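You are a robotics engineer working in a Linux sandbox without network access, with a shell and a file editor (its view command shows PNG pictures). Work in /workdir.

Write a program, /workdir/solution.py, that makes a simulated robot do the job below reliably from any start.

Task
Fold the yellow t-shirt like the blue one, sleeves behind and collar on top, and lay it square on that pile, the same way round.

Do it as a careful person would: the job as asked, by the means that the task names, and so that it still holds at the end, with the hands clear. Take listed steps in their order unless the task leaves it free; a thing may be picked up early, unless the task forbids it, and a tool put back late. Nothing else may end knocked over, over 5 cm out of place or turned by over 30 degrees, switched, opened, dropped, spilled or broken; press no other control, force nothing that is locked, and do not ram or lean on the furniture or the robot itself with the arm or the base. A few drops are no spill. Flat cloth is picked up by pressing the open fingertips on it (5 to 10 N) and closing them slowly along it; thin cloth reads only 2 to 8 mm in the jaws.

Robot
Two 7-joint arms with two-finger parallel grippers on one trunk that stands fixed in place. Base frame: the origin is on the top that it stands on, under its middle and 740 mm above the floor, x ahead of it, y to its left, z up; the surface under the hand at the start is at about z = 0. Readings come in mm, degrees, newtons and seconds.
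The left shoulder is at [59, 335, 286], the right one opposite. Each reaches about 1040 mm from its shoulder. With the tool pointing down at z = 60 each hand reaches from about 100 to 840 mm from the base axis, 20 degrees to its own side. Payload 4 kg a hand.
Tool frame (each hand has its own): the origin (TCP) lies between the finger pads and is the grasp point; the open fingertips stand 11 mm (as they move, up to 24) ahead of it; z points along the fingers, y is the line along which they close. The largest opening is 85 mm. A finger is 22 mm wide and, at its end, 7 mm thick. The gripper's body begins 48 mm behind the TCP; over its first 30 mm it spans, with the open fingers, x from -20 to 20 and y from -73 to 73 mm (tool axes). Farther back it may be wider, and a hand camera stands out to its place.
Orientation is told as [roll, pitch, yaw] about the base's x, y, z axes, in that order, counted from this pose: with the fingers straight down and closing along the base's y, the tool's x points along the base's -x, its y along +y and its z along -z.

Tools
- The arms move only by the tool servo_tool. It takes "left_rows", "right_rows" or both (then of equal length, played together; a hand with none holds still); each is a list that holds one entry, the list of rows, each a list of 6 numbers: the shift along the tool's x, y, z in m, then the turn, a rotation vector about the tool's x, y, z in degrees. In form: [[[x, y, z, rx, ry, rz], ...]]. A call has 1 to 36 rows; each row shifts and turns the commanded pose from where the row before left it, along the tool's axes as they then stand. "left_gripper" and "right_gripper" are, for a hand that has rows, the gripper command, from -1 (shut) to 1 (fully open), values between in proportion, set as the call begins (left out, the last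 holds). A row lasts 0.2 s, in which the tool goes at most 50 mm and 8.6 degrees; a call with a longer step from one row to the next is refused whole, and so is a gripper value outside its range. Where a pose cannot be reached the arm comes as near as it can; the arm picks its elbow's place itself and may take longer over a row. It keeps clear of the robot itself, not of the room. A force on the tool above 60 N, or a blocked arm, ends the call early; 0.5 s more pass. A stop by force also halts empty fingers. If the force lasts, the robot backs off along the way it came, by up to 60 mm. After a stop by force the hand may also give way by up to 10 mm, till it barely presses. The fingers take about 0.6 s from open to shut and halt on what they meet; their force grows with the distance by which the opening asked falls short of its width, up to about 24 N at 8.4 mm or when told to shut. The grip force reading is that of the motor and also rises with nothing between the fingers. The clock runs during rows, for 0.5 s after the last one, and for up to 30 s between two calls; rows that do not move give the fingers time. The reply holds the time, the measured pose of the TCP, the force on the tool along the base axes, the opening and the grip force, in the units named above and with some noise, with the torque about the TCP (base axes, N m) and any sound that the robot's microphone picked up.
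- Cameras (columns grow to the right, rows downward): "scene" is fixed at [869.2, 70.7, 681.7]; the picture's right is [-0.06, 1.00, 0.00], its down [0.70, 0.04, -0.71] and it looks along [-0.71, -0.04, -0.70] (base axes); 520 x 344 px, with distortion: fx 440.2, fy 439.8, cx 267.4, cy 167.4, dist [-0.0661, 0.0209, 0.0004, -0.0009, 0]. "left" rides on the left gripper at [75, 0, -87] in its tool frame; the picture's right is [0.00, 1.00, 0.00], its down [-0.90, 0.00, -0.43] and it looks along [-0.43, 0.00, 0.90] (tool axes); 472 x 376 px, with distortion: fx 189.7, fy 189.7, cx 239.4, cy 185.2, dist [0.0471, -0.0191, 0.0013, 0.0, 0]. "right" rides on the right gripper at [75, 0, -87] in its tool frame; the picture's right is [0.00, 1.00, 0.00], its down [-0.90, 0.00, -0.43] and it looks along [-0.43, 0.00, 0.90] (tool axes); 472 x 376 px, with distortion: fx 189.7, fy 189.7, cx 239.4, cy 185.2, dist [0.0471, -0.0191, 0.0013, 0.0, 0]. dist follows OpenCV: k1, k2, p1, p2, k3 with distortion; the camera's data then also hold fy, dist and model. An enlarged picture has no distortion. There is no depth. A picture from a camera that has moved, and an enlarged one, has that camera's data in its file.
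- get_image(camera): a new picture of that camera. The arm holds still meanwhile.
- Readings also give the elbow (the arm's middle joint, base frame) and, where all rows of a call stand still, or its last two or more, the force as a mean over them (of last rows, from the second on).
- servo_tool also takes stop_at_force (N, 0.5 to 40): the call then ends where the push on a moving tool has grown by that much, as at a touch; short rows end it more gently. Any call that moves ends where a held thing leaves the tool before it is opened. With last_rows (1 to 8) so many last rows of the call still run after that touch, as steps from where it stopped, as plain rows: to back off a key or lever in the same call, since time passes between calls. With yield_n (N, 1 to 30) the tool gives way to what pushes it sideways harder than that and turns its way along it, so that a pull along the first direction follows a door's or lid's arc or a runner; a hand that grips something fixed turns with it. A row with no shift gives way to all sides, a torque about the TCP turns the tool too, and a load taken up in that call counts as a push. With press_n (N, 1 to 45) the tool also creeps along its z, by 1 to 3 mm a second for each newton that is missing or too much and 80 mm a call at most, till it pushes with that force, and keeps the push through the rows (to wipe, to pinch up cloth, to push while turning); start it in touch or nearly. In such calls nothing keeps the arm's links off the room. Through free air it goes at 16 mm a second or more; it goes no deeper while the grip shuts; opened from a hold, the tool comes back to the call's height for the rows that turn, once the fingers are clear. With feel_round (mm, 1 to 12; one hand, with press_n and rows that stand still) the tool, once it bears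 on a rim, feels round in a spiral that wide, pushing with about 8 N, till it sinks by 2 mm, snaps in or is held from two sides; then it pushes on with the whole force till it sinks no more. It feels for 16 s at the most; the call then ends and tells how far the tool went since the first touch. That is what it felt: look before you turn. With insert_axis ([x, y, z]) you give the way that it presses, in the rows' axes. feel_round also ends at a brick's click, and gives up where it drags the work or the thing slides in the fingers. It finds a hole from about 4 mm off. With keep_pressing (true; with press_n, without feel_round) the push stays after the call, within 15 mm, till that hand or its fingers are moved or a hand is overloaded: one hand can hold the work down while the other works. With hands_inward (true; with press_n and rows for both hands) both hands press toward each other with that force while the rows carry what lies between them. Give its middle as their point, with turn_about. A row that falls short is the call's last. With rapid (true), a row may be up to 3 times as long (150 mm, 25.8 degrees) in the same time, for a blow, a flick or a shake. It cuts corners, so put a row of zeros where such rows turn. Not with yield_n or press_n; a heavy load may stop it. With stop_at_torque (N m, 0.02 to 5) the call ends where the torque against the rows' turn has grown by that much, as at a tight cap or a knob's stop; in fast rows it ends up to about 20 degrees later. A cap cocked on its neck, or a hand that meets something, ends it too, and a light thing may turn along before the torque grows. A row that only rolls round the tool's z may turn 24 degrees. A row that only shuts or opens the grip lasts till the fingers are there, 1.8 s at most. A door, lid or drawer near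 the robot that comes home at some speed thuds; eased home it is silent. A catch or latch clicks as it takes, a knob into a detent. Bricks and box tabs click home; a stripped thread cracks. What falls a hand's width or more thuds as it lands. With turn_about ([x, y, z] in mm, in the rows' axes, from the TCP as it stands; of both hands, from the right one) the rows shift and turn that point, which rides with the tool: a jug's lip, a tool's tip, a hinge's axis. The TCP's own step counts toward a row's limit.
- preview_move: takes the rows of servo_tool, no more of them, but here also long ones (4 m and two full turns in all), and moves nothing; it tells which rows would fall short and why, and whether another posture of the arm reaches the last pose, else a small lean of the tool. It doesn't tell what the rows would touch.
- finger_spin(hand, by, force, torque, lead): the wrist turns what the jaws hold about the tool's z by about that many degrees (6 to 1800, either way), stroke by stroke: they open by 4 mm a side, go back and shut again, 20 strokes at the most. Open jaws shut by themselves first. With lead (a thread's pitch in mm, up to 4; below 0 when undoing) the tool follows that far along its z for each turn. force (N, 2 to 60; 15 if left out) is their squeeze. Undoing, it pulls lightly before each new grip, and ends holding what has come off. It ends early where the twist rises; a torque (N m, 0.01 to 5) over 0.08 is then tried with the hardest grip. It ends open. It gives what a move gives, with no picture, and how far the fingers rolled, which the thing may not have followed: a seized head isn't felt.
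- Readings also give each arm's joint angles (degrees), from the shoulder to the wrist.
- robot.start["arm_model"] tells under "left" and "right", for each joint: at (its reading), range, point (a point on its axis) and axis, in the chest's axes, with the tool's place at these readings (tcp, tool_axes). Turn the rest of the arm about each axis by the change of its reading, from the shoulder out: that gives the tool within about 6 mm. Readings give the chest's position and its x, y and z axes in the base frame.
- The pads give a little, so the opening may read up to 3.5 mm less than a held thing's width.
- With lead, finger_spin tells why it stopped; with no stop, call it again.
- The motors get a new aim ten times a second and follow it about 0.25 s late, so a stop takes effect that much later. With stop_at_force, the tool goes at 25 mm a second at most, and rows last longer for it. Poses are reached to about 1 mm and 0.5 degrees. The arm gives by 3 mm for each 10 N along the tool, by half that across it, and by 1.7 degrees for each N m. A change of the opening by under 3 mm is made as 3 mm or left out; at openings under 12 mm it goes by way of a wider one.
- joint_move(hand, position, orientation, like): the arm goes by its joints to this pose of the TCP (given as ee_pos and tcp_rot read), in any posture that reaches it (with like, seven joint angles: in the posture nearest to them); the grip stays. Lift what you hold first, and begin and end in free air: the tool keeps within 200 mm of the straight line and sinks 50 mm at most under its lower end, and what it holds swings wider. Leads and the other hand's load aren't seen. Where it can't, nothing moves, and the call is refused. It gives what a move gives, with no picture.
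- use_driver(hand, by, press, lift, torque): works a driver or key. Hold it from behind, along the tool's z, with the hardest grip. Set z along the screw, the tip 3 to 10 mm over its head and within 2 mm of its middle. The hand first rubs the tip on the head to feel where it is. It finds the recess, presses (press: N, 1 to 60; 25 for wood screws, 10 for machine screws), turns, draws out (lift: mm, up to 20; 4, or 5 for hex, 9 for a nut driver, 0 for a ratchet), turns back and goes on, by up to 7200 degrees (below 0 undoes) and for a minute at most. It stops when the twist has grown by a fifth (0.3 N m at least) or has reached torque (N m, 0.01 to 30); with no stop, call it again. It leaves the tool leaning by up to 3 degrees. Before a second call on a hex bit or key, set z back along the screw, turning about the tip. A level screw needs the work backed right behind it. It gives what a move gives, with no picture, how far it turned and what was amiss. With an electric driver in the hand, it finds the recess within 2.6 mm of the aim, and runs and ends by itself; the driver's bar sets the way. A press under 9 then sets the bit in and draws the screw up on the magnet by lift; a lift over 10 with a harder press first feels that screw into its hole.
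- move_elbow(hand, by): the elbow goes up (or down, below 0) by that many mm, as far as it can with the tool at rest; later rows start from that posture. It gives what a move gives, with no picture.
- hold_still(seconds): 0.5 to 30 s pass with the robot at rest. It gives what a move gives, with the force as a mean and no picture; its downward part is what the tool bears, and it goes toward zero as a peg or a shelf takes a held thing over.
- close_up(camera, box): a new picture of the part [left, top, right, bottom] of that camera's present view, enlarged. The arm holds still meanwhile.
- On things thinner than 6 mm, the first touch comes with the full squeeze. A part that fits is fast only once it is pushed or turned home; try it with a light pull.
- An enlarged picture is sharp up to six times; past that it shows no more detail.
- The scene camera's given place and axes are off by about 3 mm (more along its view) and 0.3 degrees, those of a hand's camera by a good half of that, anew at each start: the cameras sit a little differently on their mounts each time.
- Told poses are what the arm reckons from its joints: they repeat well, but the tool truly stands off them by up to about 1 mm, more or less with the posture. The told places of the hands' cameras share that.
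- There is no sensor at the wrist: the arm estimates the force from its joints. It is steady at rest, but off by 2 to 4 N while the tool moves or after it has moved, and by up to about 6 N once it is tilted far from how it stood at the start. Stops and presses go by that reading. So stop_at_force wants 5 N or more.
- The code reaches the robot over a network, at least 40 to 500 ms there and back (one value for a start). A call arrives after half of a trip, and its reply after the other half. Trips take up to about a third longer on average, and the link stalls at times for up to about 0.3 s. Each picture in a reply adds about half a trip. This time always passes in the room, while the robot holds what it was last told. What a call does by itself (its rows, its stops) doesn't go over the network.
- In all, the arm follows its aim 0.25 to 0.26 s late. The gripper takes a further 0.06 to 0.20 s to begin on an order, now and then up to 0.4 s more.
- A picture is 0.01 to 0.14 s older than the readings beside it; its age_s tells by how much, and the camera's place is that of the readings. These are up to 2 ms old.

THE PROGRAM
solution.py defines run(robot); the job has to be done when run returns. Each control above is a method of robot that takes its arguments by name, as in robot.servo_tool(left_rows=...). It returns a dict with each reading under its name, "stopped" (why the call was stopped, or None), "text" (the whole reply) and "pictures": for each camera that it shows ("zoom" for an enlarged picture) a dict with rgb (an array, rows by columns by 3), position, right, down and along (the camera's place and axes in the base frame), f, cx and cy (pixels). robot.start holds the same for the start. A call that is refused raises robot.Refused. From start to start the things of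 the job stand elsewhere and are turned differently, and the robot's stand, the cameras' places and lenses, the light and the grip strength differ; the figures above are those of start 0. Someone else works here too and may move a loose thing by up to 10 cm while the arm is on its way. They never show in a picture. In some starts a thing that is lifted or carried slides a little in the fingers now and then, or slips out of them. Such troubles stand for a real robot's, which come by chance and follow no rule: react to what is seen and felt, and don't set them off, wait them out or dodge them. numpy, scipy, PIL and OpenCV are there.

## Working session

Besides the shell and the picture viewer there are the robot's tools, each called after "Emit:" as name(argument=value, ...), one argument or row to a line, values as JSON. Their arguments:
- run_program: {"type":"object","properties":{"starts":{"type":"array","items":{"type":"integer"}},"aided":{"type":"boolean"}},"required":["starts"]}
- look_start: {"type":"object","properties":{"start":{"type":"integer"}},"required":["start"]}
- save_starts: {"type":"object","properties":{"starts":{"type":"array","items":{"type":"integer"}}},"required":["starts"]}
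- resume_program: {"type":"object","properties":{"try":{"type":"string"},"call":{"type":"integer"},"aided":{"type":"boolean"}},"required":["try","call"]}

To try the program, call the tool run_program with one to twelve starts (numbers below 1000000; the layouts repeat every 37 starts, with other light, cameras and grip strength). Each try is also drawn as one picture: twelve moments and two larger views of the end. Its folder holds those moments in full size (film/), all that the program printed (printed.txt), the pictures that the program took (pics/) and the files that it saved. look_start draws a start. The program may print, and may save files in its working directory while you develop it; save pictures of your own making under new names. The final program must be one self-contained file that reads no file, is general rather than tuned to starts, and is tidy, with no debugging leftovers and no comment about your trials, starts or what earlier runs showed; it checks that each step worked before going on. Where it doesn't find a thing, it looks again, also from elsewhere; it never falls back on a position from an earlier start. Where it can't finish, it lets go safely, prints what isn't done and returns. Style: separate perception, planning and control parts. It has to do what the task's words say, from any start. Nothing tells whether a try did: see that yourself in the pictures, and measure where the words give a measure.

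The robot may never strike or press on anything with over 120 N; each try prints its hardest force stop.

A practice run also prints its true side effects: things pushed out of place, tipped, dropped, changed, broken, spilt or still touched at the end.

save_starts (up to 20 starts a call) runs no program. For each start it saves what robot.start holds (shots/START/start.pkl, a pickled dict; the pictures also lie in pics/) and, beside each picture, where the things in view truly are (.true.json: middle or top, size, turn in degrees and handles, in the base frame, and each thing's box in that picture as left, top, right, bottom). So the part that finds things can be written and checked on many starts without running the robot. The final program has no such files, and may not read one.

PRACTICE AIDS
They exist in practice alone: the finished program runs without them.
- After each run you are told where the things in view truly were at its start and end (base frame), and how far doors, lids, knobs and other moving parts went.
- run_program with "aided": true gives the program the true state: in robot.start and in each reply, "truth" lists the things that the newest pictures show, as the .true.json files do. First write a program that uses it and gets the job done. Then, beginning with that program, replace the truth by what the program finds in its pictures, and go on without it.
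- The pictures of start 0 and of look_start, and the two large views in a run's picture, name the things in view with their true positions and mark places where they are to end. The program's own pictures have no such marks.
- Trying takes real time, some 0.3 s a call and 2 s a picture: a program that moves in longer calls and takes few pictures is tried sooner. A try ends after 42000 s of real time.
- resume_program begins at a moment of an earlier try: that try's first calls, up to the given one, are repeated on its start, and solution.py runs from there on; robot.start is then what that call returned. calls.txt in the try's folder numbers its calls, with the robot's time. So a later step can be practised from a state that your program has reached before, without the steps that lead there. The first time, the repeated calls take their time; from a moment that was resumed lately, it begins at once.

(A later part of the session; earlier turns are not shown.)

```bash
cd /workdir && cat src/00_head.py src/10_see.py
```

```text
"""Fold the yellow t-shirt and lay it square on the pile of folded shirts.

The shirt is spread out, laid face down, folded at both sides and in half, and
turned over on to the pile. Every step starts from a new look at the shirt.
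Lengths are in mm and angles in degrees, in the robot's base frame.
"""
from dataclasses import dataclass
from itertools import permutations

import cv2
import numpy as np
from scipy.spatial import cKDTree
from scipy.spatial.transform import Rotation

HANDS = ("left", "right")

# Half the outline of the flat shirt: (across from the middle, along from the neck).
HALF_PATTERN = np.array([(52, 0), (140, 45), (238, 102), (205, 178), (158, 178), (158, 438)], float)
PATTERN = np.vstack([HALF_PATTERN, HALF_PATTERN[::-1] * (-1, 1)])
BODY_WIDTH, BODY_LENGTH, SLEEVE_SPAN = 316.0, 438.0, 476.0
FOLDED_WIDTH, FOLDED_LENGTH = 180.0, 220.0
# The side creases run in toward the hem, which then stays hidden behind the chest: their (u, v) at both ends.
CREASE_U, CREASE_V = (95.0, 78.0), (0.0, BODY_LENGTH)
PILE_SIZE, PILE_HEIGHT = np.array([189.0, 229.0]), 42.0
CORNERS = np.array([(-1, -1), (1, -1), (1, 1), (-1, 1)]) / 2
PILE_CORNERS = CORNERS * PILE_SIZE

# Where the robot stands on the table: middle and radius of its three feet.
FEET = (((59, 335), 50), ((59, -335), 50), ((0, 0), 45))


# ================================================================ geometry

def length(v):
    return np.sqrt(np.einsum("...i,...i", v, v))[..., None]


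def dot(a, b):
    return (a * b).sum(-1, keepdims=True)


def cross(a, b):
    return a[..., [1, 2, 0]] * b[..., [2, 0, 1]] - a[..., [2, 0, 1]] * b[..., [1, 2, 0]]


def unit(v):
    return v / np.maximum(length(v), 1e-9)


def distance(a, b):
    return float(np.linalg.norm(np.subtract(a, b)))


def left_of(v):
    return np.stack([-v[..., 1], v[..., 0]], -1)


def direction(angle):
    return np.stack([np.cos(np.radians(angle)), np.sin(np.radians(angle))], -1)


def bearing(v):
    return np.degrees(np.arctan2(v[..., 1], v[..., 0]))


def nearest_turn(angle, reference):
    return angle + 360 * np.round((reference - angle) / 360)


def dense(polygon, spacing):
    """Points all round a polygon."""
    return np.vstack([np.linspace(a, b, int(distance(a, b) / spacing) + 1, endpoint=False)
                      for a, b in zip(polygon, np.roll(polygon, -1, 0))])


def by_cost(entries):
    return sorted(entries, key=lambda entry: entry[0])


def mirrored(points):
    return np.vstack([points, np.array(points) * (-1, 1)]).astype(float)


@dataclass
class Frame:
    """Axes of a shirt on the table: v runs from the neck to the hem, u across."""
    origin: np.ndarray
    angle: float

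    @property
    def v(self):
        return direction(self.angle)

    @property
    def u(self):
        return left_of(self.v)

    def world(self, uv):
        return self.origin + np.asarray(uv, float) @ np.array([self.u, self.v])

    def local(self, xy):
        return (xy - self.origin) @ np.array([self.u, self.v]).T

    def moved(self, u, v, turn=0.0):
        return Frame(self.world((u, v)), self.angle + turn)


# ================================================================ perception

def project(picture, points):
    """Pixel columns and rows of points; far outside the picture where they are not in view."""
    ray = points - np.asarray(picture["position"])
    depth = ray @ np.asarray(picture["along"])
    x, y = (ray @ np.asarray(picture[axis]) / np.maximum(depth, 1) for axis in ("right", "down"))
    r2 = x * x + y * y
    k1, k2, p1, p2, k3 = picture.get("dist", (0,) * 5)
    gain = 1 + k1 * r2 + k2 * r2 ** 2 + k3 * r2 ** 3
    column = (x * gain + 2 * p1 * x * y + p2 * (r2 + 2 * x * x)) * picture["f"] + picture["cx"]
    row = (y * gain + p1 * (r2 + 2 * y * y) + 2 * p2 * x * y) * picture.get("fy", picture["f"]) + picture["cy"]
    unseen = (depth <= 1) | (r2 > 2.8)
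    return np.where(unseen, -999, column), np.where(unseen, -999, row)


def at_height(xy, height):
    return np.concatenate([xy, np.full(xy.shape[:-1] + (1,), float(height))], -1)


def spread(mask, cells):
    """The mask grown, or shrunk for a negative number, by so many cells."""
    disc = cv2.getStructuringElement(cv2.MORPH_ELLIPSE, (2 * abs(int(cells)) + 1,) * 2)
    return (cv2.dilate if cells > 0 else cv2.erode)(mask.astype(np.uint8), disc) > 0


class Grid:
    """A square of the table top, cut into cells."""

    def __init__(self, centre, radius, cell):
        self.corner, self.cell = np.asarray(centre, float) - radius, cell
        steps = np.arange(int(2 * radius / cell)) * cell
        self.points = self.corner + np.stack(np.meshgrid(steps, steps), -1)

    def sample(self, picture, height):
        """The picture as seen from above on a level plane, and which cells it covers."""
        column, row = project(picture, at_height(self.points, height))
        rows, columns = picture["rgb"].shape[:2]
        seen = (column >= 1) & (column < columns - 2) & (row >= 1) & (row < picture.get("free_rows", rows) - 2)
        rgb = cv2.remap(picture["rgb"].astype(np.float32), column.astype(np.float32), row.astype(np.float32),
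                        cv2.INTER_LINEAR, borderMode=cv2.BORDER_REPLICATE)
        return rgb, seen

    def fill(self, polygon):
        mask = np.zeros(self.points.shape[:2], np.uint8)
        cells = np.round((polygon - self.corner) / self.cell * 16).astype(np.int32)
        return cv2.fillPoly(mask, [cells], 1, shift=4) > 0

    def outlines(self, mask):
        """Outlines of the patches in a mask, the largest first."""
        found = cv2.findContours(mask.astype(np.uint8), cv2.RETR_EXTERNAL, cv2.CHAIN_APPROX_NONE)[0]
        return [c[:, 0] * self.cell + self.corner for c in sorted(found, key=cv2.contourArea, reverse=True)]

    def read(self, values, xy):
        cells = np.clip(np.round((xy - self.corner) / self.cell).astype(int), 0, len(values) - 1)
        return values[cells[..., 1], cells[..., 0]]


def area(outline):
    return cv2.contourArea(outline.astype(np.float32))


def middle(outline):
    m = cv2.moments(outline.astype(np.float32))
    return np.array([m["m10"], m["m01"]]) / m["m00"] if m["m00"] else outline.mean(0)


class Colours:
    """Cloth colours in a top view, judged against the table's colour in the same view."""

    def __init__(self, rgb, region):
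        red, green, blue = np.moveaxis(np.log(cv2.GaussianBlur(rgb, (0, 0), 0.9) + 4), -1, 0)
        warmth = red - blue
        hue = (green - blue) / np.maximum(warmth, 0.3)
        lit = region & (warmth > 0.3) & (hue > 0.4) & (red > np.log(30))
        if lit.sum() < 50:
            lit = np.ones_like(region)
        wood = lit & (hue <= np.percentile(hue[lit], 25) + 0.12)
        for _ in range(2):
            wood = lit & (hue <= np.median(hue[wood]) + 0.1)
        hue = hue - np.median(hue[wood])
        self.warmth = warmth - np.median(warmth[wood])
        self.brightness = green - np.median(green[wood])
        shade = np.maximum(-0.5 - self.brightness, 0)
        self.yellow = region & (hue > 0.115 + 0.04 * shade) & (self.warmth > -0.2) & (self.brightness > -1.5)
        self.blue = region & (self.warmth < -0.75) & (self.brightness > -1.6)
        self.red = region & (red - green > np.median((red - green)[wood]) + 0.33) & (self.brightness > -1.5)


def sharp_edges(grid, details, usable, floor, standing):
    """Some (point, outward normal) of lines along which both pictures get darker toward the floor."""
    slopes = [-np.stack(np.gradient(detail)[::-1], -1)[usable] for detail in details]
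    points, lines = grid.points[usable], []
    for normal in direction(np.arange(-150, 151, 1.0)):
        steps = np.minimum(*(slope @ normal - abs(slope @ left_of(normal)) for slope in slopes))
        on_edge = steps > 0.008
        for beyond in (28, 48):
            on_edge[on_edge] = grid.read(floor, points[on_edge] + normal * beyond) | (steps[on_edge] > 0.024)
        edge = np.zeros_like(usable)
        edge[usable] = on_edge
        votes = np.histogram(points[on_edge] @ normal, 250, (0, 1000), weights=steps[on_edge])[0]
        votes = np.convolve(votes, (1, 2, 1), "same")
        for peak in np.flatnonzero((votes > 1.2) & (votes >= np.roll(votes, 1)) & (votes > np.roll(votes, -1))):
            centre = normal * (peak * 4 + 2)
            if ((standing - centre) @ normal).max() < 10:
                along = centre + left_of(normal) * np.arange(-1000, 1000, 8.0)[:, None]
                along = along[grid.read(usable, along)]
                lines.append((votes[peak], centre, normal, along, grid.read(edge, along)))
    edges = []
    for share in (0.6, 0.5, 0.4, 0.3):
        for _, centre, normal, along, on_edge in sorted(lines, key=lambda line: -line[0]):
            inside = within(edges, along, 16)
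            if (on_edge & inside).sum() >= 7 / share and on_edge[inside].mean() > share:
                edges.append((centre, normal))
    return edges


def faint_edge(points, floor, standing):
    """A (point, outward normal) of the line that cuts off the most floor and the least table, if that is much."""
    best, edge = 1200, None
    for normal in direction(np.arange(-150, 151, 2.0)):
        gains = np.histogram(points @ normal, 250, (0, 1000), weights=np.where(floor, 1.0, -1.0))[0]
        gains = np.cumsum(gains[::-1])[::-1] * (np.arange(250) * 4 > (standing @ normal).max())
        if gains.max() > best:
            best, edge = gains.max(), (normal * (gains.argmax() * 4 + 10), normal)
    return edge


def within(edges, points, margin=0):
    inside = np.ones(points.shape[:-1], bool)
    for centre, normal in edges:
        inside &= (points - centre) @ normal < -margin
    return inside


def find_table(pictures, pile_corners):
    """The convex outline of the table ahead of the robot, or None.

    Seen from above on the table's plane, two pictures from different places
    agree on the table and on its edges, but not on the floor beyond them.
    """
    grid = Grid((350, 0), 850, 4.0)
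    details, darks = [], []
    usable = grid.points[..., 0] > 40
    for picture in pictures:
        rgb, seen = grid.sample(picture, 0)
        level = np.log(rgb[..., 0] + rgb[..., 1] + 16)
        details.append(cv2.GaussianBlur(level, (0, 0), 1.2) - cv2.GaussianBlur(level, (0, 0), 5))
        colours = Colours(rgb, seen & (length(grid.points - (300, 0))[..., 0] < 300))
        cloth = colours.yellow | spread(grid.fill(pile_corners), 3)
        darks.append(colours.brightness < -1)
        usable &= spread(seen, -3) & ~spread(spread(cloth, -8), 12)
    floor = (cv2.GaussianBlur(abs(details[0] - details[1]), (0, 0), 2) > 0.035) | darks[0] & darks[1]
    standing = np.vstack([pile_corners, [foot for foot, _ in FEET]])
    edges = sharp_edges(grid, details, usable, floor, standing)
    for _ in range(2):
        inside = usable & within(edges, grid.points, 45) & (abs(grid.points[..., 1]) < 600) & (grid.points[..., 0] > 250)
        edges += filter(None, [faint_edge(grid.points[inside], floor[inside], standing)])
    polygon = np.array([(-40, -600), (1000, -600), (1000, 600), (-40, 600)], np.float32)
    for centre, normal in edges:
        sheet = centre + np.array([(0, -3000), (0, 3000), (-3000, 3000), (-3000, -3000)]) @ [normal, left_of(normal)]
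        polygon = cv2.intersectConvexConvex(polygon, sheet.astype(np.float32))[1][:, 0]
    return polygon.astype(float) if edges else None


def find_patches(pictures, colour, table=None):
    """Rough places of yellow or blue cloth, the likeliest first."""
    grid = Grid((200, 0), 900, 4.0)
    region = length(grid.points - (100, 0))[..., 0] < 850
    if table is not None:
        region &= spread(grid.fill(table), 10)
    for foot, radius in FEET:
        region &= length(grid.points - foot)[..., 0] > radius
    patches = []
    for picture in pictures:
        rgb, seen = grid.sample(picture, 35)
        colours = Colours(rgb, seen & region)
        mask = getattr(colours, colour) & (colours.brightness > (-0.3 if colour == "yellow" else -1.2))
        if colour == "blue":
            mask &= np.log((rgb[..., 2] + 4) / (rgb[..., 0] + 4)) > -0.1
        for patch in grid.outlines(spread(spread(spread(mask, 2), -9), 7))[:3]:
            if area(patch) > 6000:
                patches.append((middle(patch), min(area(patch), 40000)))
    support = [sum(size for other, size in patches if distance(place, other) < 90) + own / 10 for place, own in patches]
    places = []
    for i in np.argsort(support)[::-1]:
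        if all(distance(patches[i][0], place) > 120 for place in places):
            places.append(patches[i][0])
    return places


@dataclass
class Shirt:
    """The yellow shirt as one picture shows it."""
    outline: np.ndarray
    whole: bool  # none of it is out of view
    print_area: float  # of the red part of its chest print
    print_place: np.ndarray
    blue: np.ndarray  # points round it where the blue shirt shows


def see_shirt(picture, centre, radius, height=3.0, table=None):
    grid = Grid(centre, radius + 90, 1.5)
    rgb, seen = grid.sample(picture, height)
    colours = Colours(rgb, seen if table is None else seen & spread(grid.fill(table), 8))
    outlines = grid.outlines(spread(spread(spread(colours.yellow, -1), 3), -2))
    if not outlines or area(outlines[0]) < 5000:
        return None
    outline = outlines[0]
    inner = spread(grid.fill(cv2.convexHull(outline.astype(np.float32))[:, 0]), -3) & spread(grid.fill(outline), 14)
    printed = spread(spread(inner & colours.red, -1), 1)
    seen[[0, -1]] = seen[:, [0, -1]] = False
    return Shirt(outline, grid.read(spread(seen, -3), outline).all(), printed.sum() * grid.cell ** 2,
                 grid.points[printed].mean(0) if printed.any() else middle(outline),
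                 grid.points[spread(colours.blue & (colours.brightness > -1) & ~inner, -5) & spread(inner, 45)])


def fit_rectangle(outline, guess=None):
    """A frame at the middle of the rectangle that most of the outline keeps to, and its size (across, along).

    The frame is turned like the guess, or else has v along the longer side.
    """
    centre, size, angle = cv2.minAreaRect(outline.astype(np.float32))
    angle += 90 * (round((guess.angle - angle) / 90) if guess else size[0] < size[1])
    fits = []
    for frame in (Frame(np.array(centre), angle + turn) for turn in np.arange(-10, 10.1, 0.5)):
        u, v = frame.local(outline).T
        flanks = [u[(abs(v) < 0.36 * np.ptp(v)) & (u * sign > 0)] for sign in (-1, 1)]
        ends = [v[(abs(u) < 0.35 * np.ptp(u)) & (v * sign > 0)] for sign in (-1, 1)]
        if min(map(len, flanks + ends)) > 10:
            misfit = sum(np.minimum((edge - np.median(edge)) ** 2, 49).mean() for edge in flanks + ends)
            edges = np.array([[np.median(flank) for flank in flanks], [np.percentile(ends[0], 15), np.percentile(ends[1], 85)]])
            fits.append((misfit, frame.moved(*edges.mean(1)), np.ptp(edges, axis=1)))
    return min(fits, key=lambda fit: fit[0])[1:] if fits else (Frame(np.array(centre), angle), np.ones(2))


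def see_pile(picture, centre, radius):
    """The frame of the pile's top shirt, its origin in the middle and v pointing away from the collar, or None."""
    grid = Grid(centre, radius + 60, 1.5)
    rgb, seen = grid.sample(picture, PILE_HEIGHT - 3)
    colours = Colours(rgb, seen)
    outlines = grid.outlines(spread(spread(colours.blue, -2), 2))
    if not outlines or not 0.72 < area(outlines[0]) / (FOLDED_WIDTH * FOLDED_LENGTH) < 1.2:
        return None
    frame, size = fit_rectangle(outlines[0])
    if abs(size - (FOLDED_WIDTH, FOLDED_LENGTH)).max() > 20:
        return None
    # The shoulders cut the corners of the collar end.
    u, v = frame.local(outlines[0]).T
    squareness = [sum((u * side + v * end).max() for side in (-1, 1)) for end in (-1, 1)]
    return frame.moved(0, 0, 0 if squareness[1] > squareness[0] else 180)


def inset_point(outline, tip, depth):
    """The point so far inside the cloth from a tip of its outline."""
    grid = Grid(tip, 40, 2.0)
    near = grid.fill(outline) & (length(grid.points - tip)[..., 0] < 40)
    return tip + depth * unit(grid.points[near].mean(0) - tip) if near.any() else tip


def find_tips(outline):
    """Corners that stick out of the cloth, each with the angle by which the outline turns there."""
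    hull = cv2.approxPolyDP(cv2.convexHull(outline.astype(np.float32)), 9, True)[:, 0].astype(float)
    edges = unit(np.roll(hull, -1, 0) - hull)
    turns = np.degrees(np.arccos(np.clip(dot(edges, np.roll(edges, 1, 0))[:, 0], -1, 1)))
    return hull, turns


def find_hem(outline):
    """The hem's two corners and the direction from it into the shirt, or None."""
    found = []
    for angle in range(0, 360, 10):
        frame = Frame(middle(outline), angle)
        for _ in range(2):
            u, v = frame.local(outline).T
            end = v > v.max() - 70
            corners = np.array([outline[np.argmax(np.where(end, v + side * u, -np.inf))] for side in (-1, 1)])
            frame = Frame(corners.mean(0), bearing(corners[1] - corners[0]) - 90)
        width = distance(*corners)
        u, v = frame.local(outline).T
        edge = v[(abs(u) < width / 2 - 25) & (v > -70)]
        flanks = [u[(u * side > 0) & (abs(v + 65) < 35)] * side for side in (-1, 1)]
        if abs(width - BODY_WIDTH + 12) > 32 or len(edge) < 100 or min(map(len, flanks)) < 20:
            continue
        flaws = sorted(abs(flank - width / 2).max() / 32 for flank in flanks)
        flaw = max(abs(edge).max() / 22, flaws[0], min(flaws[1], 2 * flaws[0] + abs(edge).max() / 20))
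        if flaw < 1:
            found.append((flaw + min(flaws[1], 2) + abs(width - BODY_WIDTH + 6) / 30, corners, -frame.v))
    return min(found, key=lambda hem: hem[0])[1:] if found else None


def crease(v):
    """How far from the middle a side is folded."""
    return np.interp(v, CREASE_V, CREASE_U)


def folded_pattern(sides):
    """The shirt's outline once these sides are folded over."""
    u, v = dense(PATTERN, 10).T
    return np.stack([np.where(np.isin(np.sign(u), sides), np.clip(u, -crease(v), crease(v)), u), v], -1)


def match(outline, pattern, frame):
    """The frame, from a first guess, that lays the pattern on the outline, and the offset at each pattern point."""
    points = dense(pattern, 5)
    tree = cKDTree(outline)
    frame = Frame(frame.origin + middle(outline) - middle(frame.world(pattern)), frame.angle)
    for _ in range(25):
        placed = frame.world(points)
        gaps, nearest = tree.query(placed)
        weights = 1 / (1 + (gaps / 8) ** 2)
        centre = weights @ placed / weights.sum()
        pull, arms = outline[nearest] - placed, placed - centre
        turn = np.degrees(weights @ dot(left_of(arms), pull)[:, 0] / (weights @ dot(arms, arms)[:, 0]))
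        swung = Frame(centre, 0).local(frame.origin)
        frame = Frame(Frame(centre, turn).world(swung) + weights @ pull / weights.sum(), frame.angle + turn)
    uv = frame.local(outline)
    gaps = np.concatenate([tree.query(frame.world(points))[0], cKDTree(points).query(uv)[0]])
    return frame, np.vstack([points, uv]), gaps


def fit_pattern(outline, sides, guess):
    """The shirt's frame with these sides folded, and its worst flaw as a share of what may pass.

    The tip of a sleeve that is not yet folded may be turned under: the fold takes it along.
    """
    frame, uv, gaps = match(outline, folded_pattern(sides), guess)
    on_sleeve = (abs(uv[:, 0]) > BODY_WIDTH / 2 - 12) & (uv[:, 1] < 215) & ~np.isin(np.sign(uv[:, 0]), sides)
    allowed = np.where(on_sleeve, 76 if sides else 64, 28 if sides else 24)
    return frame, max(np.percentile(gaps[~on_sleeve], 80) / (12 if sides else 10), (gaps / allowed).max())


def like_a_hem(outline, one, other):
    """Whether the outline runs straight from one tip to the other, about as far as the hem is wide."""
    gaps = cKDTree(outline).query(np.linspace(one, other, 20))[0]
    return 225 < distance(one, other) < BODY_WIDTH + 20 and gaps.max() < 14


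def tip_pairs(outline, held=()):
    """Pairs of points to lift the shirt by, the best first: like a hem's corners, or else far apart.

    What hung lowest from the places just held is a corner of the shirt. Taken with the further of those places,
    it leads in a few turns to the two sleeves, from which the hem hangs free.
    """
    tips, turns = find_tips(outline)
    points = [inset_point(outline, tip, 17) for tip in tips]
    sag = apart = np.zeros(len(tips))
    if len(held):
        apart = cKDTree(held).query(tips)[0]
        sag = apart if len(held) == 1 else abs((tips - held[0]) @ left_of(unit(held[1] - held[0])))
    opened = area(outline) > BODY_LENGTH * BODY_WIDTH / 2
    pairs = []
    for i, j in permutations(range(len(tips)), 2):
        worth = distance(tips[i], tips[j]) + 0.1 * (turns[i] + turns[j])
        if opened and min(turns[i], turns[j]) > 50 and like_a_hem(outline, tips[i], tips[j]) and not 0 < apart[i] < 60:
            worth += 2000
        elif len(held):
            worth += 3 * sag[i] + turns[i] - 3 * apart[j]
        if distance(points[i], points[j]) > 140 and (sag[i], i) > (sag[j], j):
            pairs.append((-worth, np.array([points[i], points[j]])))
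    return [pair for _, pair in by_cost(pairs)]


def sleeve_tips(outline, inward, face_up):
    """Where to pinch the sleeves of a shirt that runs inward from its hem; once it hangs, its own left one first."""
    across = left_of(-inward if face_up else inward)
    return np.array([inset_point(outline, outline[np.argmax(outline @ (across * side + inward / 5))], 17) for side in (1, -1)])


def side_points(outline, frame, side):
    """Where to pinch the sleeve and the hem corner of one side, as (distance from the middle, v)."""
    uv = frame.local(outline) * (side, 1)
    sleeve = uv[np.argmax(np.where(uv[:, 1] < 230, uv @ (1, -0.36), -np.inf))]
    return sleeve + (-15, 8), uv[np.argmax(uv @ (1, 1))] + (-8, -11)


def hem_of_strip(outline, frame):
    """Once both sides are folded: the hem's middle (u), half the distance of two hands on it, and its v.

    Last comes how far the outer layer of cloth ends short of the inner one, which shows as a step in the outline.
    """
    u, v = frame.local(outline).T
    end = u[v > v.max() - 50]
    centre, width = (end.max() + end.min()) / 2, np.ptp(end)
    hem = np.median(v[(v > v.max() - 25) & (abs(u - centre) < width / 2 - 10)])
    step = hem - max(v[(u - centre) * side > width / 2 - 6].max() for side in (-1, 1))
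    return centre, width / 2 - 10, hem, min(step, 30) if step > 12 else 0


def see_folded(outline, guess):
    """The folded shirt's frame, turned like the guess, its size, and its flaws as a share of what may pass."""
    frame, size = fit_rectangle(outline, guess)
    sticking_out = (abs(frame.local(outline)) - size / 2).max()
    off_size = abs(size + 5 - PILE_SIZE).max()
    return frame, size, max(off_size / 24, sticking_out / 15, (1 - area(outline) / size.prod()) / 0.12)


def lies_as_before(picture, point, outline, height, table, pile):
    """Whether, round the point, the cloth still keeps to the outline and the pile to its place."""
    grid = Grid(point, 220, 2.5)
    near, before = length(grid.points - point)[..., 0] < 55, grid.fill(outline)
    rgb, seen = grid.sample(picture, height)
    seen &= grid.fill(table) | spread(before, 30) & (height > PILE_HEIGHT)
    colours = Colours(rgb, seen & ~spread(rgb[..., 0] > 245, 2))
    cloth = colours.yellow | colours.red | (colours.brightness > 0.4)
    changed = colours.yellow & ~spread(before, 6) | spread(before, -6) & ~spread(cloth, 3)
    changed |= colours.blue & ~spread(before, 6) & ~spread(grid.fill(pile.world(PILE_CORNERS)), 16)
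    return (changed & seen & near).sum() * grid.cell ** 2 < 500
```

```bash
cd /workdir && cat src/20_arm.py src/30_moves.py
```

```text
# ================================================================ planning: what the arms can do
# A pose is (x, y, z of the fingertips, heading of the hand's camera, lean toward x, lean toward y).

SHOULDER = {"left": np.array([59.0, 335.0, 286.0]), "right": np.array([59.0, -335.0, 286.0])}
UPPER_ARM, FOREARM, HAND, FINGER = 421.0, 314.0, 310.0, 24.0
JOINT_LOW = np.array([-175, -126, -175, 2, -175, -117, -175.0])
JOINT_HIGH = np.array([175, 126, 175, 145, 175, 117, 175.0])
JOINT_MARGIN = np.array([30, 20, 30, 7, 30, 14, 25.0])
JOINT_SIGN = {"left": np.array([-1, 1, 1, 1, 1, 1, 1.0]), "right": np.array([1, 1, -1, 1, -1, 1, -1.0])}
ELBOW_SWIVELS = np.array([-65, -32, 0, 32, 65.0])
SIDE_LEANS = (-18, 0, 18)
PARK = {"left": np.array([380, 520, 300, 0, 0, 0.0]), "right": np.array([380, -520, 300, 0, 0, 0.0])}
# An arm is a chain of balls from the shoulder to the fingers; the slack covers the model's error.
BALL_RADIUS = np.array([52, 50, 50, 50, 46, 46, 46, 46, 46, 46, 42, 34, 22, 22, 16.0])
BALL_SLACK = np.array([8, 15, 22, 30, 25, 20, 12, 6, 5, 4, 3, 3, 3, 3, 3.0])
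TRUNK_FOOT = 85.0  # radius round the trunk that the arms keep the fingers out of, close to the table
FEASIBLE = 9.0  # highest cost of a plan that is carried out
UP = np.array([0, 0, 1.0])


def tool_axes(pose):
    lean = np.radians(pose[..., 4:6])
    angle, toward, heading = length(lean), unit(lean), direction(pose[..., 3])
    share = dot(heading, toward)
    z = np.concatenate([toward * np.sin(angle), -np.cos(angle)], -1)
    x = np.concatenate([heading + toward * share * (np.cos(angle) - 1), share * np.sin(angle)], -1)
    return x, cross(z, x), z


def azimuth(hand, pose):
    return bearing(pose[..., :2] - SHOULDER[hand][:2])


def elbow_and_wrist(hand, pose, swivel=0.0):
    wrist = pose[..., :3] - tool_axes(pose)[2] * (HAND + FINGER)
    out = unit(wrist - SHOULDER[hand])
    span = np.clip(length(wrist - SHOULDER[hand]), 120, UPPER_ARM + FOREARM - 1)
    up = unit(UP - out * out[..., 2:])
    up = up * np.cos(np.radians(swivel)) + cross(out, up) * np.sin(np.radians(swivel))
    ahead = (UPPER_ARM ** 2 - FOREARM ** 2 + span ** 2) / (2 * span)
    return SHOULDER[hand] + out * ahead + up * np.sqrt(np.maximum(UPPER_ARM ** 2 - ahead ** 2, 0)), wrist


def strain(hand, pose):
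    """How far a pose lies outside the arm's easy range of stretch and wrist bend."""
    elbow, wrist = elbow_and_wrist(hand, pose)
    span = length(wrist - SHOULDER[hand])[..., 0]
    bend = np.degrees(np.arccos(np.clip(dot(unit(wrist - elbow), tool_axes(pose)[2])[..., 0], -1, 1)))
    return (np.maximum(span - 712, 0) + np.maximum(280 - span, 0) + 3 * np.maximum(bend - 102, 0)
            + 5 * np.maximum(length(pose[..., 4:6])[..., 0] - 62, 0))


def lean_into_reach(hand, poses, level):
    """The poses with the least lean added that brings them in reach, and a cost for each.

    Poses marked level only lean about the line of closing, so that both fingers meet the table,
    and the fingertips' lower corner then takes the place of their middle.
    """
    outward, heading = unit(poses[:, :2] - SHOULDER[hand][:2]), direction(poses[:, 3])
    toward = np.where(level[:, None], heading * np.where(dot(heading, outward) < 0, -1, 1), outward)
    leans = np.arange(-40, 61, 2.0)
    options = np.repeat(poses[:, None], len(leans), 1)
    options[..., 4:6] += toward[:, None] * leans[:, None]
    strains = strain(hand, options)
    rows, best = np.arange(len(poses)), np.argmin(strains + 0.1 * abs(leans), -1)
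    poses = options[rows, best]
    lean = length(poses[:, 4:])
    poses[level, :3] += np.hstack([unit(poses[:, 4:]) * np.minimum(lean / 2, 7), 10 * np.sin(np.radians(lean))])[level]
    return poses, 0.3 * strains[rows, best] + np.where(level, lean[:, 0] / 20, leans[best] / 32) ** 2


def dodge(poses):
    """The poses, with those well above the table moved out of the way of the arms' columns."""
    poses = poses.copy()
    for shoulder in SHOULDER.values():
        offset = poses[..., :2] - shoulder[:2]
        poses[..., :2] += unit(offset) * np.maximum(np.clip(poses[..., 2:3] * 1.6, 0, 132) - length(offset), 0)
    return poses


def joints_for(hand, pose, swivel=0.0):
    def turn(a, b, axis):
        return np.degrees(np.arctan2(dot(cross(a, b), axis), dot(a, b)))

    elbow, wrist = elbow_and_wrist(hand, pose, swivel)
    _, y, z = tool_axes(pose)
    upper, fore = unit(elbow - SHOULDER[hand]), unit(wrist - elbow)
    axis4, axis2, axis6 = unit(cross(upper, fore)), unit(cross(UP, upper)), unit(cross(fore, z))
    axis2 = axis2 * np.where(dot(axis2, axis4) < 0, -1, 1)
    axis6 = axis6 * np.where(dot(axis6, axis4) < -0.3, -1, 1)
    return np.concatenate([turn(np.array([0, 1.0, 0]), axis2, UP), turn(UP, upper, axis2), turn(axis2, axis4, upper),
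                           turn(upper, fore, axis4), turn(axis4, axis6, fore), turn(fore, z, axis6),
                           turn(axis6, -y, z)], -1)


def forward(hand, joints):
    """Fingertip point, tool axes, and a point and the axis of each joint."""
    cos, sin = np.cos(np.radians(joints))[..., None], np.sin(np.radians(joints))[..., None]
    x, y, z = (np.zeros(joints.shape[:-1] + (3,)) + axis for axis in np.eye(3))
    point, points, axes = x * 0 + SHOULDER[hand], [], []
    for i in range(7):
        point = point + z * {3: UPPER_ARM, 5: FOREARM}.get(i, 0)
        points.append(point)
        axes.append(y if i % 2 else z)
        c, s = cos[..., i, :], sin[..., i, :]
        if i % 2:
            z, x = z * c + x * s, x * c - z * s
        else:
            x, y = x * c + y * s, y * c - x * s
    return point + z * (HAND + FINGER), (-x, -y, z), np.stack(points, -2), np.stack(axes, -2)


def follow(hand, joints, poses):
    """The joint angles along the poses when the arm follows them with the least joint motion."""
    course = []
    for pose in np.moveaxis(poses, -2, 0):
        goal = tool_axes(pose)
        for _ in range(2):
            tip, tool, points, axes = forward(hand, joints)
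            error = np.concatenate([(pose[..., :3] - tip) / 1000, sum(map(cross, tool, goal)) / 2], -1)
            effect = np.concatenate([cross(axes, (tip[..., None, :] - points) / 1000), axes], -1)
            damped = np.swapaxes(effect, -1, -2) @ effect + 1e-4 * np.eye(6)
            joints = joints + np.degrees(effect @ np.linalg.solve(damped, error[..., None]))[..., 0]
        course.append(joints)
    return np.stack(course, -2)


def balls(hand, joints):
    tip, (x, y, z), points, _ = forward(hand, joints)
    shoulder, elbow, wrist = SHOULDER[hand], points[..., 3, :], points[..., 5, :]
    quarters = (0.25, 0.5, 0.75, 1)
    return np.stack([shoulder + (elbow - shoulder) * q for q in quarters] + [elbow + (wrist - elbow) * q for q in quarters]
                    + [wrist + z * 80, wrist + z * 150, wrist + z * 215, tip - z * 125 + x * 75,
                       tip - z * 75 + y * 40, tip - z * 75 - y * 40, tip - z * 20], -2)


def crowding(gap, wanted):
    return 4 * np.maximum(1 - gap / wanted, 0) ** 2 + 0.3 * np.maximum(-gap, 0)


def room_cost(arm):
    """How close an arm comes to the trunk, the arms' feet and the table."""
    trunk = np.where(arm[..., 2] < 65, TRUNK_FOOT, 25)
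    cost = crowding(length(arm[..., :2])[..., 0] - BALL_RADIUS - trunk, BALL_SLACK + 15).max(-1)
    for shoulder in SHOULDER.values():
        offset = arm[..., 8:, :] - shoulder
        offset[..., 2] = np.maximum(offset[..., 2] - 20, 0)
        cost = cost + crowding(length(offset)[..., 0] - BALL_RADIUS[8:] - 66, 20).max(-1)
    return cost + crowding(arm[..., :14, 2] - BALL_RADIUS[:14] * 0.8, np.repeat([120, 8], 7)).max(-1)


def pair_cost(arm, other):
    """How close two arms come to each other."""
    gap = length(arm[..., :, None, :] - other[..., None, :, :])[..., 0] - BALL_RADIUS[:, None] - BALL_RADIUS
    return crowding(gap, BALL_SLACK[:, None] + BALL_SLACK + 8).max((-1, -2))


def joint_cost(joints):
    return crowding(np.minimum(joints - JOINT_LOW, JOINT_HIGH - joints), JOINT_MARGIN).max(-1)


@dataclass
class Plan:
    """Poses for each hand that takes part, and the joint angles to begin with."""
    cost: float
    poses: dict
    joints: dict

    @property
    def rating(self):
        """The cost as it counts in a sum over several moves."""
        return self.cost ** 2 / 4 if self.cost <= FEASIBLE else 60 + self.cost

    def part(self, first, last=None):
        return {hand: poses[first:last] for hand, poses in self.poses.items()}


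def postures(hand, track, level, steps, start=None):
    """The ways for one arm to follow a track: poses, first joint angles, balls and costs at each step.

    With start, the present pose and joint angles, the arm goes on from there.
    """
    swivels = np.zeros(1) if start else ELBOW_SWIVELS
    poses, costs = [], []
    for side_lean in SIDE_LEANS:
        leaning = dodge(track)
        leaning[:, 4:] += direction(track[:, 3]) * side_lean
        leaning, cost = lean_into_reach(hand, leaning, level)
        for flip in (180 * round((start[0][3] - track[0, 3]) / 180),) if start else (0, 180):
            turned = leaning + (0, 0, 0, flip, 0, 0)
            if start:
                turned[0] = start[0]
            else:
                twist = turned[:, 3] - np.unwrap(azimuth(hand, turned), period=360)
                turned[:, 3] -= 360 * np.round((twist.max() + twist.min()) / 720)
            poses += [turned] * len(swivels)
            costs += list((cost.max() + cost.mean()) / 2 + (swivels / 90) ** 2 + (side_lean / 40) ** 2)
    poses = np.array(poses)
    before = np.minimum(steps.astype(int), len(track) - 2)
    share = (steps - before)[:, None]
    first = np.tile(start[1], (len(poses), 1)) if start else joints_for(
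        hand, poses[:, 0], np.resize(swivels, len(poses))[:, None])
    course = follow(hand, first, dodge(poses[:, before] * (1 - share) + poses[:, before + 1] * share))
    arm = balls(hand, course)
    jumps = abs(np.diff(course, axis=1, prepend=course[:, :1])).max(-1)
    cost = (room_cost(arm) + joint_cost(course) + 0.5 * crowding(abs(course[..., 5]), 15)
            + 0.1 * np.maximum(jumps - 25, 0) + np.array(costs)[:, None])
    return poses, course[:, 0], arm, np.nan_to_num(cost, nan=1e6)


def plan_tracks(tracks, level, starts=None):
    """The best hands and postures for one or two tracks of poses.

    With starts, a dict by hand in the order of the tracks, the arms go on from where they are.
    """
    strides = np.diff(tracks, axis=1)
    counts = np.maximum(length(strides[..., :3]) / 80, length(strides[..., 3:]) / 18).max(0)[:, 0].astype(int) + 1
    steps = np.concatenate([[0]] + [i + np.arange(1, n + 1) / n for i, n in enumerate(counts)])
    orders = [tuple(starts)] if starts else [HANDS, HANDS[::-1]] if len(tracks) == 2 else [("left",), ("right",)]

    def crossing(hands):
        return sum(length(track[:, :2] - SHOULDER[hand][:2]).mean() for hand, track in zip(hands, tracks))

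    best = Plan(np.inf, {}, {})
    for hands in sorted(orders, key=crossing):
        if len(hands) == 2 and crossing(hands) > min(map(crossing, orders)) + 0.8 * distance(*tracks[:, 0, :2]):
            continue
        ways = [postures(hand, track, level, steps, starts and starts[hand]) for hand, track in zip(hands, tracks)]
        alone = ways[0][3] if len(hands) == 1 else ways[0][3][:, None] + ways[1][3]
        ranking = np.argsort(alone.max(-1), axis=None)[:360]
        for batch in np.array_split(ranking, len(ranking) // 20 + 1):
            picks = np.unravel_index(batch, alone.shape[:-1])
            cost = alone[picks]
            if cost[0].max() > best.cost:
                break
            if len(hands) == 2:
                cost = cost + pair_cost(ways[0][2][picks[0]], ways[1][2][picks[1]])
            i = np.nanargmin(cost.max(-1))
            if cost[i].max() < best.cost:
                best = Plan(float(cost[i].max()), {h: way[0][pick[i]] for h, way, pick in zip(hands, ways, picks)},
                            {h: way[1][pick[i]] for h, way, pick in zip(hands, ways, picks)})
    return best


def viewpoints(target, away):
    """Hands and poses, the best first, that see the target point from above and from so far away."""
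    found = []
    for hand in HANDS:
        outward = unit(target[:2] - SHOULDER[hand][:2])
        twist, lean, side = (a.ravel() for a in np.meshgrid((-90, -45, 0, 45, 90), np.arange(-30, 46, 3), (-12, 0, 12)))
        poses = np.zeros((len(lean), 6))
        poses[:, 3] = bearing(outward) + twist
        poses[:, 4:] = outward * lean[:, None] + left_of(outward) * side[:, None]
        x, _, z = tool_axes(poses)
        sight = unit(z - 0.1 * x)
        poses[:, :3] = target - sight * away - x * 75 + z * (87 + FINGER)
        joints = joints_for(hand, poses)
        arm = balls(hand, joints)
        other = HANDS[hand == "left"]
        cost = (np.degrees(np.arccos(-sight[:, 2])) / 6 + abs(twist) / 90 + 0.3 * strain(hand, poses) + room_cost(arm)
                + joint_cost(joints) + pair_cost(arm, balls(other, joints_for(other, PARK[other]))))
        found.append((np.nanmin(cost) + distance(target[:2], SHOULDER[hand][:2]) / 150, hand, poses[np.nanargmin(cost)]))
    return [(hand, pose) for _, hand, pose in sorted(found, key=lambda entry: entry[0])]


# ================================================================ planning: moves with the cloth

HOVER = 170.0  # height above a pinch from which the hands come down
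HEM_HALF = BODY_WIDTH / 2 - 9  # half the distance of the hands on the hem
SLEEVE_HALF = SLEEVE_SPAN / 2 - 10  # the same on the sleeves, and the most on any two tips
OVERRUN = 22.0  # by so much a lay to full length drags the shirt past its mark
SHORT_RUN = 280.0  # length of a lay that only puts the shirt down between two grasps
THINNEST = 0.9  # opening that tells of cloth between the shut fingers
PINCH, STRETCH, RELEASE = 2, -10, -6  # places in a move's plan: the pinch, the taut cloth, the beginning of letting go


@dataclass
class Move:
    """Pinch the cloth at the first poses of the tracks, carry it along them and let go at the last."""
    tracks: np.ndarray  # hand, step, pose
    stride: float = 45.0  # longest step in one row
    opening: float = 34.0  # of the fingers before the pinch
    thickness: float = THINNEST  # that the pinched cloth has at least
    sweep: np.ndarray = None  # stroke of the opening fingers that wipes the cloth off them
    opens_out: bool = False  # it is worth finishing even with one hand
    stretches: bool = False  # the hands pull the cloth taut before they put it down
    stiffness: tuple = ()  # at the last steps: how far the cloth stands off for each degree that a hand leans

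    def plan(self, starts=None):
        """Adds two poses that come down, unless the hands already hold the cloth, and six that let go and leave."""
        tracks = []
        for track in self.tracks:
            end = track[-1]
            if self.sweep is None:
                leave = [end - np.r_[tool_axes(end)[2] * back, 0, 0, 0] for back in (1, 3, 6, 25, 55)]
            else:
                leave = [end + np.r_[self.sweep * share, rise, 0, 0, 0]
                         for share, rise in ((0, -1), (0.05, -2), (0.4, -3), (1, -3), (1.1, 25))]
            above = np.r_[leave[-1][:2], end[2] + HOVER, end[3], end[4:] / 2]
            approach = [] if starts else [track[0] + (0, 0, rise, 0, 0, 0) for rise in (HOVER, 30)]
            tracks.append([*approach, *track, *leave, above])
        level = np.zeros(len(tracks[0]), bool)
        level[1:PINCH + 1] = not starts
        level[RELEASE - 1:-1] = self.sweep is not None
        plan = plan_tracks(np.array(tracks), level, starts)
        for poses in plan.poses.values() if self.stiffness else ():
            laying = poses[RELEASE - len(self.stiffness):RELEASE]
            closing = left_of(direction(laying[:, 3]))
            shifts = closing * dot(closing, laying[:, 4:]) * np.array(self.stiffness)[:, None]
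            laying[:, :2] -= shifts
            poses[RELEASE:, :2] -= shifts[-1]
        return plan


def grip(centre, angle, half, height, lean=0.0):
    """Two hands side by side, or one for half = 0, closing along the angle and leaning back against it."""
    along, across = direction(angle), left_of(direction(angle))
    splay = 0.25 * max(110 - half, 0)
    return [[*(centre + across * side * half), height, angle + 90, *(-along * lean - across * side * splay)]
            for side in ((1, -1) if half else (0,))]


def tracks_of(grips):
    return np.swapaxes(np.array(grips, float), 0, 1)


def turns_to(angle, start, period=360):
    """The ways to count an angle that the hands can turn to from the start."""
    options = angle + period * (np.round((start - angle) / period) + np.arange(-1, 2))
    return options[abs(options - start) <= 0.58 * period + 15]


def swing_over(start, start_angle, end, end_angle, half, height, lean=0.0):
    """Grips that carry hanging cloth from one place to another, turning it where the arms have most room."""
    turn = end_angle - start_angle
    pull = min(abs(turn) / 120 + 0.2, 0.8)
    via = (start + end) / 2 * (1 - pull) + np.array([390.0, 0]) * pull
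    return [grip((1 - t) ** 2 * start + 2 * t * (1 - t) * (2 * via - (start + end) / 2) + t * t * end,
                 start_angle + turn * t, half, height, lean * t) for t in (0.25, 0.5, 0.75, 1)]


def drape(frame, angle, half, hang, run):
    """Grips that lay cloth hanging so far down over a run from the frame's origin along its v."""
    steps = ((-7, hang + 17), (18, 0.1 * hang + 0.9 * run - 28), (0.59 * run, 0.49 * run), (run, 8))
    return [grip(frame.world((0, v)), angle, half, height) for v, height in steps]


def pull_out(point, height, inward, frame):
    """Lift the shirt by one point and put it down in the frame."""
    angle = bearing(inward)
    grips = [grip(point, angle, 0, height), grip(point, angle, 0, height + 110), grip(point + inward * 60, angle, 0, 350),
             *drape(frame, angle, 0, BODY_LENGTH, BODY_LENGTH + 15)]
    return Move(tracks_of(grips), stride=55, opens_out=True)


def short_lay(frame, angle, half):
    """Put down the shirt that hangs stretched between the hands."""
    return drape(frame, angle, half, SHORT_RUN + 15, SHORT_RUN)


def spread_out(tips, frame, end_angle):
    """Lift the shirt by two tips, stretch it on the way to the first pose of a short lay, and put it down."""
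    centre, angle, half = tips.mean(0), bearing(tips[0] - tips[1]) - 90, distance(*tips) / 2
    slack = min(half, SLEEVE_HALF - 40)
    grips = [grip(centre, angle, half, 0), grip(centre, angle, slack, 110), grip(centre, angle, max(slack, 125), 300),
             *swing_over(centre, angle, frame.world((0, -7)), end_angle, max(slack, 140), 380),
             *short_lay(frame, end_angle, SLEEVE_HALF)]
    return Move(tracks_of(grips), stride=55, opens_out=True, stretches=True)


def hem_lay(corners, inward, frame, end_angle, roll):
    """Lift the shirt by its hem corners and lay it out in the frame.

    Hanging sleeves droop toward the face that was underneath as they left the table, and are caught under the shirt
    if it is laid on that face. So the hem is first carried low for the length of roll, till the chest is uppermost:
    inward if the shirt lies face down, outward (below 0) if it lies face up.
    """
    centre, angle = corners.mean(0), bearing(inward)
    half, frame = distance(*corners) / 2 - 6, frame.moved(0, -OVERRUN)
    lift = (((60, 230), (roll, 230), (roll + 10, 400)) if roll > 0 else
            ((roll / 3, 200), (roll, 270), (roll, 400)) if roll else ((110, 330),))
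    grips = [grip(centre + inward * 4, angle, half, 0), grip(centre + inward * 38, angle, min(half, HEM_HALF), 100),
             *(grip(centre + inward * ahead, angle, HEM_HALF, height) for ahead, height in lift),
             *swing_over(centre + inward * lift[-1][0], angle, frame.world((0, -7)), end_angle, HEM_HALF, BODY_LENGTH + 27)[:-1],
             *drape(frame, end_angle, HEM_HALF, BODY_LENGTH, BODY_LENGTH)]
    return Move(tracks_of(grips), stride=55, sweep=frame.v * 30, opens_out=True)


def side_fold(frame, side, sleeve=(222, 110), corner=(148, 427)):
    """Fold one side over on to the back, by its sleeve and its hem corner, given as (distance from the middle, v)."""
    outward = frame.u * side
    tracks = []
    for u, v in (sleeve, corner):
        radius = u - crease(v) - 10.5
        turns = np.radians([0, 25, 50, 75, 100, 125, 145, 165, 180])
        tracks.append([[*frame.world((side * (u - radius * (1 - np.cos(turn))), v)),
                        0.85 * radius * np.sin(turn) + 16 * turn / np.pi, bearing(outward) + 90,
                        *(outward * 30 * (turn / np.pi) ** 1.5)] for turn in turns])
    return Move(np.array(tracks))


def half_fold(frame, middle_u=0.0, half=CREASE_U[1] - 10, hem=BODY_LENGTH + 5, step=0.0):
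    """Fold the hem up to the collar; where its layers end a step apart, the fingers take so much more."""
    start, end = hem - 6 - step / 2, 2 * (FOLDED_LENGTH + 13) - hem + 22 + step
    radius = (start - end) / 2
    return Move(tracks_of([
        grip(frame.world((middle_u * (1 - turn / np.pi), start - radius * (1 - np.cos(turn)))), frame.angle + 180, half,
             0.7 * radius * np.sin(turn) + 24 * turn / np.pi, 30 * (turn / np.pi) ** 1.5)
        for turn in np.radians(np.arange(0, 181, 20))]), stride=48, opening=34 + step)


def carry(frame, fold, half, bite, thickness, pile, hang_lean, end_lean):
    """Lift the folded shirt so far in from its fold, and lay it face up on the pile, collar first.

    The fingers have to take all layers; else the side folds open while the shirt hangs.
    """
    angle, held = frame.angle + 180, fold - bite
    end_angle, collar_end = nearest_turn(pile.angle, angle), pile.moved(0, 4 - fold / 2)
    grips = [grip(frame.world((0, held - back)), angle, half, height)
             for back, height in ((0, 1), (13, 60), (78, 180), (138, 270))]
    grips += swing_over(frame.world((0, held - 138)), angle, collar_end.world((0, -11)), end_angle, half,
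                        PILE_HEIGHT + 250, hang_lean)
    steps = ((-11, 190 - bite, 0), (22, 177 - bite, 0.1), (102, 127 - bite, 0.4), (held - 45, 60, 0.8), (held - 16, 16, 1))
    grips += [grip(collar_end.world((0, v)), end_angle, half, PILE_HEIGHT + height, hang_lean + (end_lean - hang_lean) * share)
              for v, height, share in steps]
    return Move(tracks_of(grips), stride=40, opening=2 * bite + 10, thickness=thickness,
                stiffness=(0.57, 0.57, 0.55, 0.45, 0.28, 0.15))
```

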